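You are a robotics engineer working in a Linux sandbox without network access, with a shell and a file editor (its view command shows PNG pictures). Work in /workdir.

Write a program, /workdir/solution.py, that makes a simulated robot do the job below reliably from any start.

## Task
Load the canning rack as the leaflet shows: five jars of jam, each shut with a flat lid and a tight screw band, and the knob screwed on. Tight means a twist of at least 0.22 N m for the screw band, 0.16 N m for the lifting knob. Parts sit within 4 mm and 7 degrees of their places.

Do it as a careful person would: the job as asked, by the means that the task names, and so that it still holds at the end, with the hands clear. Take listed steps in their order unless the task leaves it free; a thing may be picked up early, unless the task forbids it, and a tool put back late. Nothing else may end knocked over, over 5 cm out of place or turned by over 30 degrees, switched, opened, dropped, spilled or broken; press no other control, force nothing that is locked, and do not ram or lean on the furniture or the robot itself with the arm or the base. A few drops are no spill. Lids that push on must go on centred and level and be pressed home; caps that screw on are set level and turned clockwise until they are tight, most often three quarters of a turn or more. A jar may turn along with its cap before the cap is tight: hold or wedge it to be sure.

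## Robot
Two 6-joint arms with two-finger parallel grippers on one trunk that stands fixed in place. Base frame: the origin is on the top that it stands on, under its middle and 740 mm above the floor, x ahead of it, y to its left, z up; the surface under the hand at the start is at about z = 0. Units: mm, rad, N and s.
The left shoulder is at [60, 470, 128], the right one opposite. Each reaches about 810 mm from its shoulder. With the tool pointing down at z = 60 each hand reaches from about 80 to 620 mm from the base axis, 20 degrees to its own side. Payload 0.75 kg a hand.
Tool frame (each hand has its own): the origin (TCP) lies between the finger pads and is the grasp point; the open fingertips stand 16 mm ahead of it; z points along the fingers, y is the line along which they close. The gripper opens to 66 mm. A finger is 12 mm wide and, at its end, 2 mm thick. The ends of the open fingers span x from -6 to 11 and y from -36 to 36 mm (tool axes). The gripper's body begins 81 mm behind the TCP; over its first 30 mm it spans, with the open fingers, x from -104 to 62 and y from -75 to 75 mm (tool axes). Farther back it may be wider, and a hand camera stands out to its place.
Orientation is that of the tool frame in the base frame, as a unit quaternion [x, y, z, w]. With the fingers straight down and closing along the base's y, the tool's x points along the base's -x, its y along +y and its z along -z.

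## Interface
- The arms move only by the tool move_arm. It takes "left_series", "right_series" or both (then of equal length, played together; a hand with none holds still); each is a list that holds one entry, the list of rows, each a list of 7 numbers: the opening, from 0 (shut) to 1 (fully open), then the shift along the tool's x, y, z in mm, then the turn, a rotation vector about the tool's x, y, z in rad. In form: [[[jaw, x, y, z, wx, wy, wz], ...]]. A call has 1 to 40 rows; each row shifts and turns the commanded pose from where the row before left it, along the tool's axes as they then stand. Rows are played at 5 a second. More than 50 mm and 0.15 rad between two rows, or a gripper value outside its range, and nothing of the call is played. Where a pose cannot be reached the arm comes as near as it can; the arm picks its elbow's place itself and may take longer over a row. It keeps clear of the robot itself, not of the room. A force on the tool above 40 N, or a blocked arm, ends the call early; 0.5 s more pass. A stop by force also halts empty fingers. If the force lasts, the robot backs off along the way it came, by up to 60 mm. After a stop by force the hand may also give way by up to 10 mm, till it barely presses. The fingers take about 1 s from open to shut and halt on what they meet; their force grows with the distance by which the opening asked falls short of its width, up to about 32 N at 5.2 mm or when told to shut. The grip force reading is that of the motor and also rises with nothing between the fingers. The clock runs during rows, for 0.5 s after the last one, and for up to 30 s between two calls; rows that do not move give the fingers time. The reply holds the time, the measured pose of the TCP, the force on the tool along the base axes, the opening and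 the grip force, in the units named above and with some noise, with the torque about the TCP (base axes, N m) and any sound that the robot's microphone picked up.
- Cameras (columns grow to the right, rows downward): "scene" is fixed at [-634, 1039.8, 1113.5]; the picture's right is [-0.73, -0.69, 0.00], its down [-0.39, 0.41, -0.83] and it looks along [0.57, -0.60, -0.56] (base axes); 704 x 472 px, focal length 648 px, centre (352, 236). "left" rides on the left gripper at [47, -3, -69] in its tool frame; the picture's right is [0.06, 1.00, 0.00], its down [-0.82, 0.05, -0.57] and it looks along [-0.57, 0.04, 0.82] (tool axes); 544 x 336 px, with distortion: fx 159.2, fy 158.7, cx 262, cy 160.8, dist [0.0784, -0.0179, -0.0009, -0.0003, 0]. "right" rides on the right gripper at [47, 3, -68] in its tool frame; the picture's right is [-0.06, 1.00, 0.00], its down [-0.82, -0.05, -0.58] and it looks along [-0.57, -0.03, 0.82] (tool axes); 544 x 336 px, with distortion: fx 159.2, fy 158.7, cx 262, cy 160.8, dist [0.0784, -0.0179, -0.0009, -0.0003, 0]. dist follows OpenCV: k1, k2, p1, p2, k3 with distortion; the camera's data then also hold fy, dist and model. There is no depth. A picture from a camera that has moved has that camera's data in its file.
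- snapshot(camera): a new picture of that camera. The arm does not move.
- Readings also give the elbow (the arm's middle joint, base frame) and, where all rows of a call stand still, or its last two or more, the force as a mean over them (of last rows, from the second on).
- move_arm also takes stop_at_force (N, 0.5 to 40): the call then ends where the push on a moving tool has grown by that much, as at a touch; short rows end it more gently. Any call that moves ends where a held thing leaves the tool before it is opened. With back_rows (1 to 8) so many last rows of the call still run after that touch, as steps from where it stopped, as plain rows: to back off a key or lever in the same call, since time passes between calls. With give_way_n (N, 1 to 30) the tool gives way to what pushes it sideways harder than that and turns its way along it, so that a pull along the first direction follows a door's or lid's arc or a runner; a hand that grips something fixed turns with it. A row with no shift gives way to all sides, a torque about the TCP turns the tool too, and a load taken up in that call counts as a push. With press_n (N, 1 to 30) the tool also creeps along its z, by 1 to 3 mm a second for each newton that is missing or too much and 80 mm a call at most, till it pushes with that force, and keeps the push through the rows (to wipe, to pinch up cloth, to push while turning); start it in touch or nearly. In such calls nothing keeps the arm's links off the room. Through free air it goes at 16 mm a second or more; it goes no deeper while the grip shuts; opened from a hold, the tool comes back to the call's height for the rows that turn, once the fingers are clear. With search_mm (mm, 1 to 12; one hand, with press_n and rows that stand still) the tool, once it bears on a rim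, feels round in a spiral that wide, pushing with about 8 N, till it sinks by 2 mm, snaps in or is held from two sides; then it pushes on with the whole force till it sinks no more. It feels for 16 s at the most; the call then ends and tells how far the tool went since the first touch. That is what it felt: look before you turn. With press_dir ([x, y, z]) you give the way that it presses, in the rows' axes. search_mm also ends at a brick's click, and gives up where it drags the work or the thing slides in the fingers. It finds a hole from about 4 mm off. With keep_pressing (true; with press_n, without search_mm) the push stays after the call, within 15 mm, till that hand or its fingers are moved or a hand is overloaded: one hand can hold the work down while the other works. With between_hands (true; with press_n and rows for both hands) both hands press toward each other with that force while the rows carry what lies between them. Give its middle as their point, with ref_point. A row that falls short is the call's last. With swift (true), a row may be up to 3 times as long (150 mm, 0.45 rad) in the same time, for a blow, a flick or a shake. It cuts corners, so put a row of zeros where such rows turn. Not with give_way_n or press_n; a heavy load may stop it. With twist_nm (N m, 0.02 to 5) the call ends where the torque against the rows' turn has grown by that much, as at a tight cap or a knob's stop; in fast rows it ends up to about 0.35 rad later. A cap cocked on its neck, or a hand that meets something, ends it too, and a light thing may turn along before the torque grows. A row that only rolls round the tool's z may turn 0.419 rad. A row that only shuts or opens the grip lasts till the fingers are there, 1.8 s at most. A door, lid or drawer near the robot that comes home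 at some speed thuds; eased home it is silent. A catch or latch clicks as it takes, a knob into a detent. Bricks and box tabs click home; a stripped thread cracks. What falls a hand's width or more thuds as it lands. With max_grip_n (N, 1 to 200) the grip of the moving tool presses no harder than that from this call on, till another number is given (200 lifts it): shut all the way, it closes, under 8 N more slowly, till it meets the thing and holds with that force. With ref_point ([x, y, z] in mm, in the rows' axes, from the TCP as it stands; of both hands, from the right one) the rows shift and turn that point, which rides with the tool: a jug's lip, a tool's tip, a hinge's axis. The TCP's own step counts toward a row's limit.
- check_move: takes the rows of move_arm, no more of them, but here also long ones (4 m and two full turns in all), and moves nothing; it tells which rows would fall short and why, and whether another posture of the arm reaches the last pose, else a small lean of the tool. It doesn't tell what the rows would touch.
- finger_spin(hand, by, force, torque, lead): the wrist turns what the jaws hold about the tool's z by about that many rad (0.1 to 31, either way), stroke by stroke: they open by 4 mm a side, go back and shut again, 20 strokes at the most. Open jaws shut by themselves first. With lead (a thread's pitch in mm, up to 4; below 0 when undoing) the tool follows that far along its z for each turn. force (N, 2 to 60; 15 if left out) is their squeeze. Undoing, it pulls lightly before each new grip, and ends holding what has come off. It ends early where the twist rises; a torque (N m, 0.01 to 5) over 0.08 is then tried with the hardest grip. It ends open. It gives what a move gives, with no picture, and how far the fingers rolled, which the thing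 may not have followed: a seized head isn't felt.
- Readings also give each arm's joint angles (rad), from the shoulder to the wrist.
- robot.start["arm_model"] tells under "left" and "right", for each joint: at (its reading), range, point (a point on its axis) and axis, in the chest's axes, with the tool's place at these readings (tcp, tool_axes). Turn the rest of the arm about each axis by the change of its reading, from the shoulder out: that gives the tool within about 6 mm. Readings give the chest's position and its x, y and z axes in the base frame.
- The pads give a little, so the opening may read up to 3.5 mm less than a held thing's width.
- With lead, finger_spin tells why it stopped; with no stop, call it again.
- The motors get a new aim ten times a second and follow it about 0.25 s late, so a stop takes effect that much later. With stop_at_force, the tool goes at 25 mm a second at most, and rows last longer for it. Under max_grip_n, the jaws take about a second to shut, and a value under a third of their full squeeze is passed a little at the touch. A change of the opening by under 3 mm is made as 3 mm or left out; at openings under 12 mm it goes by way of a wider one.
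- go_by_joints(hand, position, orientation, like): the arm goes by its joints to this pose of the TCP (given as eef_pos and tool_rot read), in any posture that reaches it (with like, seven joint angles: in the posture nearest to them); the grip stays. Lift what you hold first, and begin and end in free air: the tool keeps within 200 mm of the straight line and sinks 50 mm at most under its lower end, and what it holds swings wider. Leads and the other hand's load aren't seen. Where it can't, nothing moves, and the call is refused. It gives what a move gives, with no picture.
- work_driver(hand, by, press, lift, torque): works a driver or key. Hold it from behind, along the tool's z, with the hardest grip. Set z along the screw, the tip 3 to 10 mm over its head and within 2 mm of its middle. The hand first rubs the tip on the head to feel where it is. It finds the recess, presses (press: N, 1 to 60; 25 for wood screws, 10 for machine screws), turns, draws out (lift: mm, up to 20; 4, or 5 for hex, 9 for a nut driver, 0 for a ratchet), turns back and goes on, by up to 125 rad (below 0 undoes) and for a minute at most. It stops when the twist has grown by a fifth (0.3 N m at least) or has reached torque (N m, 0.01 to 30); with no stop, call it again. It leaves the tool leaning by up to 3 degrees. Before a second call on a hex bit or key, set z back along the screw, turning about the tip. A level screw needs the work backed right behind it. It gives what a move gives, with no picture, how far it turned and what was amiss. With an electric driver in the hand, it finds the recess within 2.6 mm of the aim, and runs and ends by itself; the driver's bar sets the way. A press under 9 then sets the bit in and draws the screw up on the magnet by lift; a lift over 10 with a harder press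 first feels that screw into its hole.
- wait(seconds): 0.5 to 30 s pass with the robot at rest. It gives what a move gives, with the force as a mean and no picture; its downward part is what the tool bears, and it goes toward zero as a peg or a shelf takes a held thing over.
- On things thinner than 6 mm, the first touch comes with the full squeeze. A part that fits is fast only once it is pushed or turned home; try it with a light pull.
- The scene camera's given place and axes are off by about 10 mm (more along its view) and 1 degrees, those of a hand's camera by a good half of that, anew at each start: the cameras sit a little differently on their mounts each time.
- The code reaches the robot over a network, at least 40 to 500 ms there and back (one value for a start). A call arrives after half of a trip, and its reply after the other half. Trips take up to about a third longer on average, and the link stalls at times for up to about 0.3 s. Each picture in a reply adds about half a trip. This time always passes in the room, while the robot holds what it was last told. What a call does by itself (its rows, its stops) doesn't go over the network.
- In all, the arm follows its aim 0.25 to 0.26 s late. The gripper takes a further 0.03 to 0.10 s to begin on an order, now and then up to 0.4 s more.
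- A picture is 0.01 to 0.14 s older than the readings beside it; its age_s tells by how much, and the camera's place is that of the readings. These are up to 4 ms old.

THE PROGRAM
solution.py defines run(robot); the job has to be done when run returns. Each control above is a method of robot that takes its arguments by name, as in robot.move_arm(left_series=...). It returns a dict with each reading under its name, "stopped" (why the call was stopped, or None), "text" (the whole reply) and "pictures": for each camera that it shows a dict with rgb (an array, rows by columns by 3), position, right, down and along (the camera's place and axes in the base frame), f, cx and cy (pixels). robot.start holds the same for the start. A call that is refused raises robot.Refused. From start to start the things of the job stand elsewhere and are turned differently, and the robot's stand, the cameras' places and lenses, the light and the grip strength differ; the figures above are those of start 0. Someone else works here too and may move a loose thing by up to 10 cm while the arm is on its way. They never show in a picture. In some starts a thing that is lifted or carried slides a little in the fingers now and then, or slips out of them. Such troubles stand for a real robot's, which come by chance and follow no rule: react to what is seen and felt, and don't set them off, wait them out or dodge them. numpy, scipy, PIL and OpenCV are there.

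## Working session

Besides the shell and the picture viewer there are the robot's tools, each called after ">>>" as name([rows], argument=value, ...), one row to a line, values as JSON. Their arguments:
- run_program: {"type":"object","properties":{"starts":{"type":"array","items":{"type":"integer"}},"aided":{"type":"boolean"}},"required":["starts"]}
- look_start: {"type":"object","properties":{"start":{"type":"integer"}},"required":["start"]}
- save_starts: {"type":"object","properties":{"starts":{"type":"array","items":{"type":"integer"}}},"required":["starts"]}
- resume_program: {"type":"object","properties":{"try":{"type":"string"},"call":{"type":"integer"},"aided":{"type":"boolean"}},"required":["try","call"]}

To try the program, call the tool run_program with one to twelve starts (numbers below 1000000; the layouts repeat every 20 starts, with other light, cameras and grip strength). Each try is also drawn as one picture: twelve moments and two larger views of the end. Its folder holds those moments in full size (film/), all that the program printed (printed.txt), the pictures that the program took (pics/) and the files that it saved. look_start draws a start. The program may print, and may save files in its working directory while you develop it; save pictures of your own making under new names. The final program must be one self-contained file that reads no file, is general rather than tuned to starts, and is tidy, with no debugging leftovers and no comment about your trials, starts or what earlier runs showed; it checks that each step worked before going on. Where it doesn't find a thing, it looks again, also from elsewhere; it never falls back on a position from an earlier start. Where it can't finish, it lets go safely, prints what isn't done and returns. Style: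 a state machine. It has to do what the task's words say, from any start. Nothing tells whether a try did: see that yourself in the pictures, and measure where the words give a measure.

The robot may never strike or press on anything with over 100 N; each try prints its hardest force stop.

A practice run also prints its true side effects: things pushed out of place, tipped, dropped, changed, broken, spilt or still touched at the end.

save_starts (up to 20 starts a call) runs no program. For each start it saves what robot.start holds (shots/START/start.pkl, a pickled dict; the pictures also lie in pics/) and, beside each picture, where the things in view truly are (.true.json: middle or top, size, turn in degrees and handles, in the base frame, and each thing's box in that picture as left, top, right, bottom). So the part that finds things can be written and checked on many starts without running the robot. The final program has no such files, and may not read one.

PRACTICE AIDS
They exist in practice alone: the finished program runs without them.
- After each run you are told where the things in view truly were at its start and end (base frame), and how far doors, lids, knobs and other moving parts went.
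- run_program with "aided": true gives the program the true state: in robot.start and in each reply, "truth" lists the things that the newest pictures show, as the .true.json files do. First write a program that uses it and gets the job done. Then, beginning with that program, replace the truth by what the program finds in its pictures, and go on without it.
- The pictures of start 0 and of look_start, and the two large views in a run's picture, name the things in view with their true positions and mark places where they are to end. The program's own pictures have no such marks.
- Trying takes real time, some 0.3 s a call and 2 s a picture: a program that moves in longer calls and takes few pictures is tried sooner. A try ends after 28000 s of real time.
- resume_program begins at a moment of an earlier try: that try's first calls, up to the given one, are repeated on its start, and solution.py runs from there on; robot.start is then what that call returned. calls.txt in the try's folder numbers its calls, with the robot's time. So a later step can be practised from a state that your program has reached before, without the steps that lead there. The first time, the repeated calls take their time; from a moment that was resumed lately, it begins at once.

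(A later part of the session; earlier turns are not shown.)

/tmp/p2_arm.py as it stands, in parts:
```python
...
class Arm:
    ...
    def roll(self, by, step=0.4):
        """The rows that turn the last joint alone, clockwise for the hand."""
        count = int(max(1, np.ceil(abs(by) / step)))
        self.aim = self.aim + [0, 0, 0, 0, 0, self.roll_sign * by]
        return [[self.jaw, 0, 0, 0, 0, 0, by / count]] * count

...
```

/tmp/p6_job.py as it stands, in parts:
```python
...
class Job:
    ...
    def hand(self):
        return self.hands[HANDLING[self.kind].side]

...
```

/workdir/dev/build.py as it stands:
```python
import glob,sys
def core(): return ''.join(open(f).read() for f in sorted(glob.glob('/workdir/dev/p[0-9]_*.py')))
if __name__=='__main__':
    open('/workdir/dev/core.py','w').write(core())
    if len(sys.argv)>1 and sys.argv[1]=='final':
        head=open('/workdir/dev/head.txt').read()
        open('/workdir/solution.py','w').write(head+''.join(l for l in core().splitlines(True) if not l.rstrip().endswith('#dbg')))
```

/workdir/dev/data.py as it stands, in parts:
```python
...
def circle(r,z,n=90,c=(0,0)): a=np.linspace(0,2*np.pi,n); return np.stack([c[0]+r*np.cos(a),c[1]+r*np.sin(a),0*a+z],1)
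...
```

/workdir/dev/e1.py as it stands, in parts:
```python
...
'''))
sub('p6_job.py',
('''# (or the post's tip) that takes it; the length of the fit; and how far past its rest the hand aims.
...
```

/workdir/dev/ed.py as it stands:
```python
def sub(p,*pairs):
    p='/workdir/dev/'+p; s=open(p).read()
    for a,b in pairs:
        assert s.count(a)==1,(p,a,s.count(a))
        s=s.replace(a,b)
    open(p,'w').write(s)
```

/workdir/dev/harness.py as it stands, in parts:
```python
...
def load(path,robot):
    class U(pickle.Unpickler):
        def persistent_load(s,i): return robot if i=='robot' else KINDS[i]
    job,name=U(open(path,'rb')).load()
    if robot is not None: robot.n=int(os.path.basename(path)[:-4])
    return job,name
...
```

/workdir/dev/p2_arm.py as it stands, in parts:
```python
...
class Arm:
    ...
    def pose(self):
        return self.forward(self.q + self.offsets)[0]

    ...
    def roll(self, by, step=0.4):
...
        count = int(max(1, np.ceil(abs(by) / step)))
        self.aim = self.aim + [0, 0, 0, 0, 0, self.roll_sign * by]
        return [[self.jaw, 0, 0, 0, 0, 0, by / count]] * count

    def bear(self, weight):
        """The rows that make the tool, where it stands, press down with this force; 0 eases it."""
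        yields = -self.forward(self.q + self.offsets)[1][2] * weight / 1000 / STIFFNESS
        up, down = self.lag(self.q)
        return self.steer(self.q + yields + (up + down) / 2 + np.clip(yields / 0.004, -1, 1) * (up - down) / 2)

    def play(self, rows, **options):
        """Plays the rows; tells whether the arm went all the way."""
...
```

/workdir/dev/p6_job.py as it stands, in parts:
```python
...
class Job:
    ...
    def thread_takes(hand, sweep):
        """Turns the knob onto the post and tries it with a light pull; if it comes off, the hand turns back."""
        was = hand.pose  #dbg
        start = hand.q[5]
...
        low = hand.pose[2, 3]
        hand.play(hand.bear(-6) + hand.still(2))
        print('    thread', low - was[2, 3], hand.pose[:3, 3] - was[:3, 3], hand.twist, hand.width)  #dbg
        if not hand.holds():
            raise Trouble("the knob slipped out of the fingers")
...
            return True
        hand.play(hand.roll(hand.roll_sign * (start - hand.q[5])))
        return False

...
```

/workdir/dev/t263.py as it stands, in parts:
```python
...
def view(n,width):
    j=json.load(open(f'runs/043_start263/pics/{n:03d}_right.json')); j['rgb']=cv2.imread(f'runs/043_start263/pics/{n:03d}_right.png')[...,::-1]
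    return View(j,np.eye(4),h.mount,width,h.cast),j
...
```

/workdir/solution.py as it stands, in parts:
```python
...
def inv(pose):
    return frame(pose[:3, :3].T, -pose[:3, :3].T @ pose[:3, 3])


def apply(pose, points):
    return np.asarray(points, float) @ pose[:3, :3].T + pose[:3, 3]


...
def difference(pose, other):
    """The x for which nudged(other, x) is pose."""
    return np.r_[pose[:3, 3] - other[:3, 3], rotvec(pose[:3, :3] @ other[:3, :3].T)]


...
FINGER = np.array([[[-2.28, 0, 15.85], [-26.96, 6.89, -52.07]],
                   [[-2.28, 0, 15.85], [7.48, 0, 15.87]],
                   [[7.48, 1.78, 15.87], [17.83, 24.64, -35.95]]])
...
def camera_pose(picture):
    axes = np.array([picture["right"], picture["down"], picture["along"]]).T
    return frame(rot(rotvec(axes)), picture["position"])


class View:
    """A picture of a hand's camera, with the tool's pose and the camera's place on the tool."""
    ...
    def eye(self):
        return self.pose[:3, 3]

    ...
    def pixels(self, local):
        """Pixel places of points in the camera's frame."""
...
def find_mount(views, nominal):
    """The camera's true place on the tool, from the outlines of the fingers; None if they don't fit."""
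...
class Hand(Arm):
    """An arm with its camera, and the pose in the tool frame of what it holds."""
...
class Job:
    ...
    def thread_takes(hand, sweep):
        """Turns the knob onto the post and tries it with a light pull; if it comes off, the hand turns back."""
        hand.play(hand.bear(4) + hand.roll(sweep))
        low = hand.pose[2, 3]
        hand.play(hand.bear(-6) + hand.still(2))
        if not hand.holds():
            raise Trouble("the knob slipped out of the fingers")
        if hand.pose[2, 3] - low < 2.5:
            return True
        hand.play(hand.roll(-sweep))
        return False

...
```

```bash
cd /workdir; cmp solution.py dev/final_052.py && echo "solution is final_052"
python3 - <<'EOF'
import sys; sys.path.insert(0,'dev')
from ed import sub
sub('p2_arm.py',
('''        """The rows that turn the last joint alone, clockwise for the hand."""
        count''','''        """The rows that turn the last joint alone, clockwise for the hand; they end short of its stops."""
        by = self.roll_sign * (np.clip(self.aim[5] + self.roll_sign * by, *self.limits[5] + [0.15, -0.15]) - self.aim[5])
        count'''))
sub('p6_job.py',
('''        """Turns the knob onto the post and tries it with a light pull; if it comes off, the hand turns back."""
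        was = hand.pose  #dbg
        hand.play(hand.bear(4) + hand.roll(sweep))
        low = hand.pose[2, 3]
''','''        """Turns the knob onto the post and tries it with a light pull; if it comes off, the hand turns back."""
        was = hand.pose  #dbg
        start = hand.q[5]
        turned = hand.play(hand.bear(4) + hand.roll(sweep))
        low = hand.pose[2, 3]
'''),
('''        if hand.pose[2, 3] - low < 2.5:
            return True
        hand.play(hand.roll(-sweep))
''','''        if hand.pose[2, 3] - low < 2.5 and (turned or abs(hand.q[5] - start) > sweep / 2):
            return True
        hand.play(hand.roll(hand.roll_sign * (start - hand.q[5])))
'''))
EOF
python3 dev/build.py; ls runs/052_start274/pics/*.png | head -70 | sed 's/.*\///; s/_right.png/r/; s/_left.png/l/' | tr '\n' ' '; cat > dev/t274.py <<'EOF'
import sys,json,glob,types; sys.path.insert(0,'/workdir/dev')
from harness import *
D='runs/052_start274/pics/'
robot=types.SimpleNamespace(start=pickle.load(open('shots/274/start.pkl','rb')))
H={s:Hand(robot,s) for s in ('left','right')}
def pic(f):
    j=json.load(open(f[:-4]+'.json')); j['rgb']=cv2.imread(f)[...,::-1]; return j
if __name__=='__main__':
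    ims=[]
    for s,h in H.items():
        fs=[f for f in sorted(glob.glob(D+f'*_{s}.png')) if '/000_' not in f][:3]
        views=[View(pic(f),camera_pose(pic(f))@inv(h.nominal),h.nominal,w) for f,w in zip(fs,(66,40,20))]
        m=find_mount(views,h.nominal); print(s,[f[-13:] for f in fs],None if m is None else difference(inv(h.nominal)@m,np.eye(4))*[1,1,1,57.3,57.3,57.3])
        row=[]
        for v,f in zip(views,fs):
            im=cv2.imread(f); im=(255*(im/255)**.6).astype(np.uint8)
            for side in (1,-1):
                pts=np.vstack([a+np.linspace(0,1,14)[:,None]*(b-a) for a,b in FINGER]); pts=(pts+[0,v.width/2,0])*[1,side,1]
                for p in v.pixels(apply(inv(m),pts)): cv2.circle(im,tuple(p.round().astype(int)),0,(0,255,0),-1)
            row.append(im)
        ims.append(np.hstack(row))
    cv2.imwrite('v/a.png',np.vstack(ims))
EOF
python3 dev/t274.py
```

```text
solution is final_052
000l 000r 000_scene.png 001r 003r 005r 008l 010l 012l 018l 020l 023l 025l 028l 032r 035r 037r 040r 042r 049l 051l 054l 056l 060r 063r 065r 068r 070r 077l 079l 082l 084l 088r 091r 093r 095r 098r 104l 106l 108l 111l 115r 117r 119r 122r 124r 130l 132l 135l 137l 141r 143r 145r 147r 150r 152r 154r 156r 159r 173r 175r 177r 188r 191r 203r 205r 207r 218r 220r 230r left ['/008_left.png', '/010_left.png', '/012_left.png'] [  1.79  -0.55 -13.95  -0.03  -0.26  -0.15]
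right ['001_right.png', '003_right.png', '005_right.png'] [-2.31 -3.22 -3.75  0.38 -0.72  0.3 ]
```

View /workdir/v/a.png

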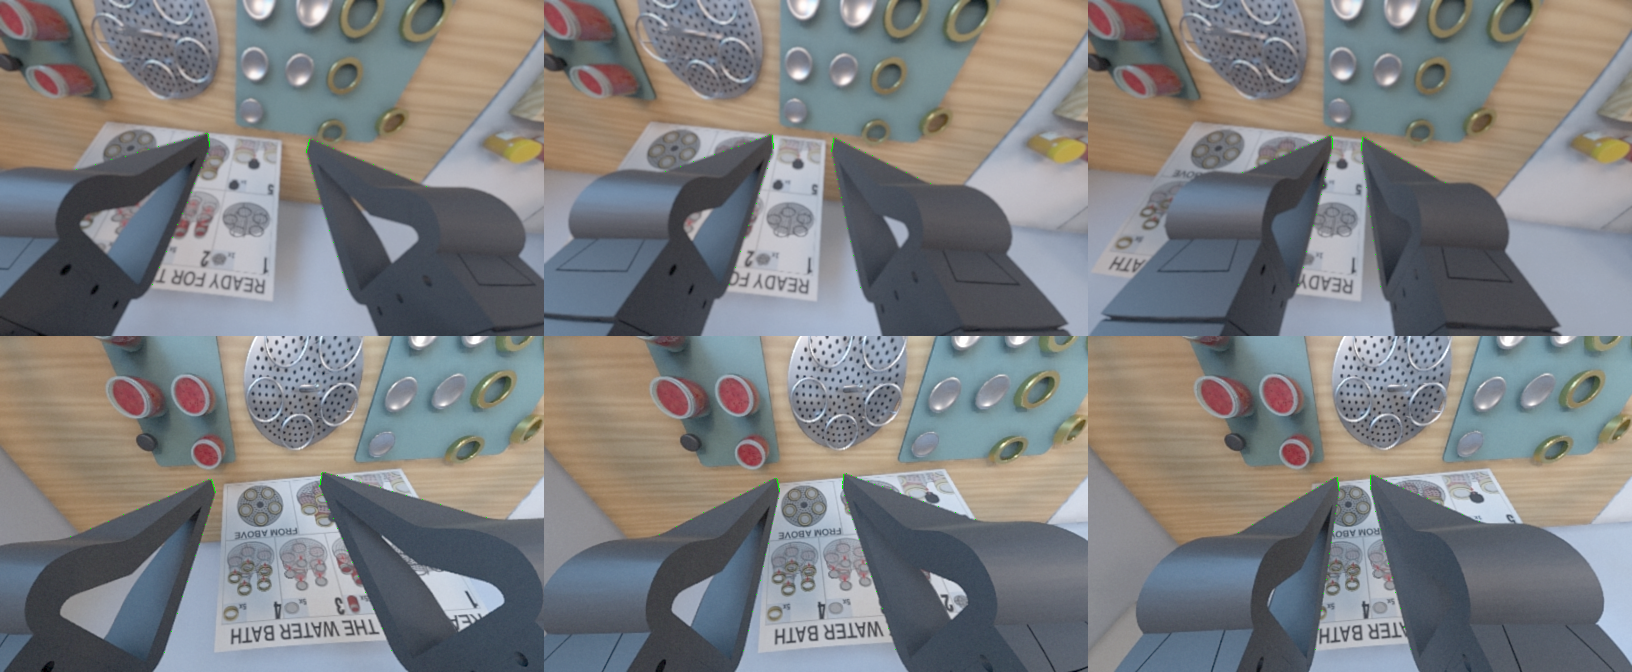

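```bash
cd /workdir && ls dev && wc -l dev/p*.py && cat runs/052_start274/printed.txt
```

```text
__pycache__
aims.py
bias.py
build.py
calib.py
core.py
data.py
dettest.py
dims.py
downstat.py
drop.py
dropsum.py
dry.py
e1.py
ed.py
exp.py
fallentest.py
final_033.py
final_043.py
final_052.py
final_candidate.py
findtest.py
finger.pkl
fingerba.py
fric.py
full.py
geo.py
harness.py
head.txt
heldstat.py
hues.py
ins.py
jars.py
kin.py
kinfit.pkl
kinfit.py
kinobs.pkl
knobset.py
knobtest.py
kt1.pkl
kt1.py
kt2.py
kt3.py
lagdata.py
lagfit.py
layouts.pkl
lib0.py
lidR.npy
liddata.py
lidshow.py
lidstat.py
lidtest.py
lidview.py
mounts.pkl
nomtest.py
nomtest2.py
offsets.pkl
old10
old11
old12
old13
old14
old6
old7
old8
old9
old_job.txt
p1_base.py
p2_arm.py
p3_view.py
p4_things.py
p5_hand.py
p6_job.py
pics.py
pr.sh
probe.py
rack0.py
rack1.py
rack2.py
rackposes.pkl
racks.pkl
racktest.py
rec.py
release.py
replay.py
res.py
routetest.py
sheet.py
slips.py
sm.sh
t1.py
t2.py
t263.py
t274.py
t3.py
t4.py
t5.py
t6.py
twiststat.py
upset.py
vis0.py
wants.py
   110 dev/p1_base.py
   237 dev/p2_arm.py
   299 dev/p3_view.py
   293 dev/p4_things.py
   239 dev/p5_hand.py
  1003 dev/p6_job.py
     7 dev/pics.py
    13 dev/probe.py
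  2201 total
fit_arms: the sightings of the rack don't agree
fit_arms: the sightings of the rack don't agree
fit_arms: the sightings of the rack don't agree
fit_arms: the sightings of the rack don't agree
centre_lid: the right arm stopped on its way: stopped in row 3 (right hand): the held thing left the tool; the commanded pose is now the measured one
centre_lid: the right arm stopped on its way: stopped in row 3 (right hand): the held thing left the tool; the commanded pose is now the measured one
place: the band doesn't go over the lid
centre_lid: the right arm stopped on its way: stopped in row 3 (right hand): the held thing left the tool; the commanded pose is now the measured one
place: the band doesn't go over the lid
centre_lid: the right arm stopped on its way: stopped in row 3 (right hand): the held thing left the tool; the commanded pose is now the measured one
inspect: the lid doesn't show in its place
find: no loose lid is to be seen within reach
find: no loose lid is to be seen within reach
find: no loose lid is to be seen within reach
find: no loose lid is to be seen within reach
Not done: 1 of the 5 lids aren't on.
Not done: 5 of the 5 bands aren't on.
Not done: 5 of the 5 bands aren't tight.
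Not done: the knob isn't screwed tight.
```

```bash
cd /workdir && cat dev/head.txt dev/p1_base.py dev/p2_arm.py
```

```text
"""Loads the canning rack: five jars, a flat lid and a tight screw band on each, and the lifting knob.

The hand cameras first give their own places on the hands and the errors of the joint readings. The right
hand then carries the empty rack to where both arms reach it. Each thing is found, measured from close by,
taken, measured again in the fingers, set in and checked by a picture. One hand holds each jar while the
other twists its band tight. Job is the state machine; a step that did not work is undone and tried anew.
What was dropped is looked for: a fallen jar or knob is stood up, and a lid or band that lies upside down
goes from one hand to the other.
"""
from collections import Counter, namedtuple
from copy import copy
from functools import cached_property
from itertools import product

import cv2
import numpy as np
from scipy import ndimage
from scipy.spatial import cKDTree
from scipy.spatial.transform import Rotation

# ---------------------------------------------------------------- geometry (mm, rad)

UP = np.array([0.0, 0.0, 1.0])


def unit(v):
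    v = np.asarray(v, float)
    return v / (np.linalg.norm(v, axis=-1, keepdims=True) + 1e-12)


def rot(v):
    """The rotation matrix of a rotation vector."""
    return cv2.Rodrigues(np.asarray(v, float).reshape(3, 1))[0]


def rotvec(m):
    return Rotation.from_matrix(m).as_rotvec()


def frame(rotation=None, origin=(0.0, 0.0, 0.0)):
    pose = np.eye(4)
    if rotation is not None:
        pose[:3, :3] = rotation
    pose[:3, 3] = origin
    return pose


def inv(pose):
    return frame(pose[:3, :3].T, -pose[:3, :3].T @ pose[:3, 3])


def apply(pose, points):
    return np.asarray(points, float) @ pose[:3, :3].T + pose[:3, 3]


def shifted(pose, by):
    return frame(pose[:3, :3], pose[:3, 3] + by)


def raised(pose, by):
    return shifted(pose, UP * by)


def nudged(pose, x):
    """The pose shifted by x[:3] and turned about its own origin by x[3:], in the outer axes."""
    return frame(rot(x[3:]) @ pose[:3, :3], pose[:3, 3] + x[:3])


def difference(pose, other):
    """The x for which nudged(other, x) is pose."""
    return np.r_[pose[:3, 3] - other[:3, 3], rotvec(pose[:3, :3] @ other[:3, :3].T)]


def swing(a, b):
    """The shortest rotation that takes direction a to direction b."""
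    a, b = unit(a), unit(b)
    axis = np.cross(a, b)
    return rot(unit(axis) * np.arctan2(np.linalg.norm(axis), a @ b))


def angle(a, b):
    return float(np.arccos(np.clip(unit(a) @ unit(b), -1, 1)))


def apart(a, b):
    """The level distance between two poses."""
    return float(np.linalg.norm(a[:2, 3] - b[:2, 3]))


def upright(pose):
    return frame(swing(pose[:3, 2], UP) @ pose[:3, :3], pose[:3, 3])


def wrap(a):
    return (a + np.pi) % (2 * np.pi) - np.pi


def heading_of(v):
    return float(np.arctan2(v[1], v[0]))


def level(a):
    """The level unit vector of a heading."""
    return np.array([np.cos(a), np.sin(a), 0.0])


def hand_axes(heading, lean=0.0):
    """Tool axes with the fingers down, the camera facing the heading and the fingers leant toward it."""
    return rot(UP * heading) @ rot([0, -lean, 0]) @ np.diag([-1.0, 1.0, -1.0])


def reaching(axes, point, place):
    """The tool's pose with these axes that has its own point at the place."""
    return frame(axes, place - axes @ point)


class Trouble(Exception):
    """A step did not work."""

# ---------------------------------------------------------------- the arms

JOINTS = [0, 1, 3, 4, 5, 6]
FULL_OPENING = 66.0
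WEIGHTS = np.array([1, 1, 1, 200, 200, 200.0])
TRUST = np.array([0.004, 0.004, 0.004, 0.55, 0.55, 0.55])  # of the tool's readings, against those of the joints
STIFFNESS = np.array([43, 265, 227, 10.4, 37, 10.4])  # of the joints, N m per rad
FINE = [1, 3, 4]  # the shoulder, and the two joints that swing the fingers
ELBOW_ROOM = 45.0  # how far out beside its shoulder an elbow may go; there may be a wall


class Arm:
    """One arm. Poses are true ones: the joint readings plus offsets that the pictures give."""

    def __init__(self, robot, side):
        self.robot, self.side = robot, side
        model = robot.start["arm_model"][side]
        chest = np.array(robot.start["chest position"])
        self.rest = np.array(model["at"])[JOINTS]
        self.limits = np.array(model["range"])[JOINTS]
        self.pivots = np.array(model["point"])[JOINTS] + chest
        self.axes = unit(np.array(model["axis"])[JOINTS])
        self.tool = frame(rot(rotvec(np.array(model["tool_axes"]).T)), np.array(model["tcp"]) + chest)
        self.shoulder = self.pivots[1]
        self.roll_sign = np.sign(self.axes[5] @ self.tool[:3, 2])
        self.offsets = np.zeros(6)
        self.jaw = 1.0
        self.read(robot.start)
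        self.aim = self.q + self.lag(self.q).mean(0)

    # ---- kinematics

    def forward(self, q):
        """The tool's pose and Jacobian at these joint angles."""
        turn, shift = np.eye(3), np.zeros(3)
        axes, pivots = np.empty((6, 3)), np.empty((6, 3))
        for j in range(6):
            axes[j], pivots[j] = turn @ self.axes[j], turn @ self.pivots[j] + shift
            turn = turn @ rot(self.axes[j] * (q[j] - self.rest[j]))
            shift = pivots[j] - turn @ self.pivots[j]
        pose = frame(turn, shift) @ self.tool
        return pose, np.vstack([np.cross(axes, pose[:3, 3] - pivots).T, axes.T])

    def solve(self, pose, q):
        """The joint angles near q that give the pose, or None."""
        q = np.array(q, float)
        for _ in range(30):
            now, jacobian = self.forward(q)
            error = difference(pose, now) * WEIGHTS
            if np.linalg.norm(error) < 0.01:
                return q
            jacobian = jacobian * WEIGHTS[:, None]
            step = np.linalg.solve(jacobian.T @ jacobian + 4 * np.eye(6), jacobian.T @ error)
            q += step * min(1.0, 0.4 / (np.abs(step).max() + 1e-9))
        return None

    def wrist(self, pose):
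        """The wrist's place, from the shoulder."""
        return pose[:3, 3] - 200 * pose[:3, 2] - self.shoulder

    def elbow_out(self, q):
        """How far the elbow stands out beside the shoulder, where it leans back."""
        waist = rot(self.axes[0] * (q[0] - self.rest[0]))
        elbow = waist @ rot(self.axes[1] * (q[1] - self.rest[1])) @ (self.pivots[2] - self.shoulder)
        return elbow[1] * np.sign(self.shoulder[1]) if elbow[:2] @ (waist @ self.wrist(self.tool))[:2] < 0 else 0.0

    def allows(self, q, margin):
        return q is not None and bool((np.abs(q - self.offsets - self.limits.mean(1)) < np.ptp(self.limits, axis=1) / 2 - margin).all())

    def posture(self, pose, bend=1):
        """The elbow-up joint angles for a pose, with the wrist bent down (1) or up (-1); None if out of easy reach."""
        wrist = self.wrist(pose)
        if np.linalg.norm(wrist) > 590 or np.hypot(*wrist[:2]) < 135:
            return None
        q = self.rest * [0, 1, 1, 0, 1, 0]
        q[0] = self.axes[0, 2] * wrap(heading_of(wrist) - heading_of(self.wrist(self.forward(q)[0])))
        q = self.solve(frame(hand_axes(heading_of(wrist)), self.shoulder + wrist - 200 * UP), q)
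        if q is None or self.elbow_out(q) > ELBOW_ROOM:
            return None
        hanging, jacobian = self.forward(q)
        forearm = jacobian[3:, 3]
        was, now = unit(np.cross(forearm, hanging[:3, 2])), bend * unit(np.cross(forearm, pose[:3, 2]))
        q[3] += np.arctan2(np.cross(was, now) @ forearm, was @ now)
        q[4] = bend * angle(forearm, pose[:3, 2])
        q[5] = wrap(q[5] + self.roll_sign * difference(pose, self.forward(q)[0])[3:] @ pose[:3, 2])
        q = self.solve(pose, q)
        return q if self.allows(q, 0.08) else None

    def inched(self, q, point, place):
        """The joint angles that take a point of the tool to the place by the fine joints alone."""
        q = np.array(q)
        for _ in range(4):
            pose, jacobian = self.forward(q)
            slopes = jacobian[:3] + np.cross(jacobian[3:].T, pose[:3, :3] @ point).T
            q[FINE] += np.linalg.solve(slopes[:, FINE], place - apply(pose, point))
        return q

    def lag(self, q):
        """How far each joint's aim lies from the joint while it moves up (row 0) or down (row 1)."""
        far = np.hypot(*self.wrist(self.forward(q)[0])[:2]) - 238
        return 1e-3 * np.array([[2.3, -0.7 - 0.018 * far, -1.0, 3.3, 4.3, 2.5],
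                                [-2.3, -14.0 - 0.081 * far, -16.0, -3.3, -3.5, -2.5]])

    # ---- readings

    def read(self, reply):
        self.reply = reply
        q = np.array(reply[self.side + "_joint angles"])[JOINTS]
        told = frame(Rotation.from_quat(reply[self.side + "_tool_rot"]).as_matrix(), reply[self.side + "_eef_pos"])
        pose, jacobian = self.forward(q)
        weighted = jacobian.T * TRUST ** 2
        self.q = q + np.linalg.solve(weighted @ jacobian + np.eye(6), weighted @ difference(told, pose))
        self.width = float(reply[self.side + "_width"])
        self.twist = float(-told[:3, 2] @ reply[self.side + "_moment"])

    @property
    def pose(self):
        return self.forward(self.q + self.offsets)[0]

    # ---- rows

    def still(self, count):
        return [[self.jaw, 0, 0, 0, 0, 0, 0]] * count

    def steer(self, aim):
        """The rows that take the joints' aim there."""
        start, rows = self.forward(self.aim)[0], []
        gap = difference(self.forward(aim)[0], start)
        count = int(max(1, np.ceil(np.linalg.norm(gap[:3]) / 49), np.ceil(np.linalg.norm(gap[3:]) / 0.148)))
        for i in range(count):
            leg = inv(nudged(start, gap * i / count)) @ nudged(start, gap * (i + 1) / count)
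            rows.append([self.jaw, *leg[:3, 3], *rotvec(leg[:3, :3])])
        self.aim = aim
        return rows

    def roll(self, by, step=0.4):
        """The rows that turn the last joint alone, clockwise for the hand; they end short of its stops."""
        by = self.roll_sign * (np.clip(self.aim[5] + self.roll_sign * by, *self.limits[5] + [0.15, -0.15]) - self.aim[5])
        count = int(max(1, np.ceil(abs(by) / step)))
        self.aim = self.aim + [0, 0, 0, 0, 0, self.roll_sign * by]
        return [[self.jaw, 0, 0, 0, 0, 0, by / count]] * count

    def bear(self, weight):
        """The rows that make the tool, where it stands, press down with this force; 0 eases it."""
        yields = -self.forward(self.q + self.offsets)[1][2] * weight / 1000 / STIFFNESS
        up, down = self.lag(self.q)
        return self.steer(self.q + yields + (up + down) / 2 + np.clip(yields / 0.004, -1, 1) * (up - down) / 2)

    def play(self, rows, **options):
        """Plays the rows; tells whether the arm went all the way."""
        for first in range(0, len(rows), 40):
            series = [[[float(v) for v in row] for row in rows[first:first + 40]]]
            self.read(self.robot.move_arm(**{self.side + "_series": series}, **options))
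            stopped = self.reply["stopped"] or "out of reach" in self.reply["text"]
            if stopped:
                break
        if stopped or np.abs(self.aim - self.q).max() > 0.13:
            up, down = self.q + self.lag(self.q)
            self.aim = np.clip(self.q, down, up)
            return False
        return True

    def set_jaw(self, width, **options):
        self.jaw = float(np.clip(width / FULL_OPENING, 0, 1))
        self.play(self.still(3), **options)

    # ---- moves

    def track(self, poses, step):
        """Joint readings, one set a row, along straight lines through the poses."""
        q, here, track = self.q + self.offsets, self.pose, []
        room = max(ELBOW_ROOM + 6, self.elbow_out(q) + 1)
        for pose, stride in zip(poses, np.broadcast_to(step, len(poses))):
            gap = difference(pose, here)
            count = int(max(1, np.ceil(np.linalg.norm(gap[:3]) / stride), np.ceil(np.linalg.norm(gap[3:]) / 0.12)))
            for i in range(1, count + 1):
                q = self.solve(nudged(here, gap * i / count), q)
                if not self.allows(q, 0) or self.elbow_out(q) > room:
                    raise Trouble(f"the {self.side} arm can't reach {np.round(pose[:3, 3])}")
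                track.append(q - self.offsets)
            here = pose
        return track

    def follow(self, track, free=True, settle=2):
        """Through these joint readings, aiming each joint ahead by its sag and friction.

        In free air, what the joints then lag by corrects the aim, and a move that ends early is trouble.
        """
        rows, start, q, way = [], self.q, self.q, np.zeros(6)
        for goal in track:
            moves = np.abs(goal - q) > 5e-4
            way, q = np.where(moves, np.sign(goal - q), way), np.where(moves, goal, q)
            up, down = q + self.lag(q)
            rows += self.steer(np.where(way > 0, up, np.where(way < 0, down, np.clip(self.aim, down, up))))
        if not self.play(rows + self.still(settle)) and free:
            raise Trouble(f"the {self.side} arm stopped on its way: {self.reply['stopped'] or 'it fell short'}")
        if free and settle:
            up, down = self.q + self.lag(self.q)
            slid = (way != 0) & ((np.abs(self.q - start) > 8e-4) | ((q - self.q) * way > 0))
            self.aim = np.where(slid, self.aim + 0.85 * (np.where(way > 0, up, down) - self.aim), self.aim)

    def move(self, *poses, step=30.0, free=True, settle=2):
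        """Along straight lines through the poses."""
        self.follow(self.track(poses, step), free, settle)

    def inch(self, point, place, free=True):
        """Takes a point of the tool a short way down to the place. No big joint turns round, so friction spoils little."""
        start = apply(self.pose, point)
        shares = np.linspace(0, 1, int(np.linalg.norm(place - start) / 5) + 2)[1:]
        self.follow([self.inched(self.q + self.offsets, point, start + t * (place - start)) - self.offsets for t in shares], free)

    def way_to(self, pose, count):
        """So many poses on the way to a far one, by an even change of the joints."""
        start, goal = self.q + self.offsets, self.posture(pose)
        if goal is None:
            raise Trouble(f"the {self.side} arm can't reach {np.round(pose[:3, 3])}")
        return [self.forward(start + (goal - start) * t)[0] for t in np.linspace(0, 1, count + 1)[1:]]

    def swing_to(self, q):
        """By the joints to another posture, in free air."""
        if q is None:
            raise Trouble(f"the {self.side} arm has no posture for its next place")
        aim = q - self.offsets + self.lag(q).mean(0)
        pose = self.forward(aim)[0]
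        self.read(self.robot.go_by_joints(hand=self.side, position=pose[:3, 3].tolist(), like=np.insert(aim, 2, 0).tolist(),
                                          orientation=Rotation.from_matrix(pose[:3, :3]).as_quat().tolist()))
        self.aim = aim
        if np.abs(aim - self.q).max() > 0.13:
            self.aim = self.q
            raise Trouble(f"the {self.side} arm didn't get into its posture")

    def settle_at(self, pose, within=0.7, step=15.0):
        """Moves to the pose and takes out what is left of the error."""
        for _ in range(3):
            self.move(pose, step=step)
            if np.linalg.norm(difference(pose, self.pose) * [1, 1, 0.6, 60, 60, 30]) < within:
                break
```

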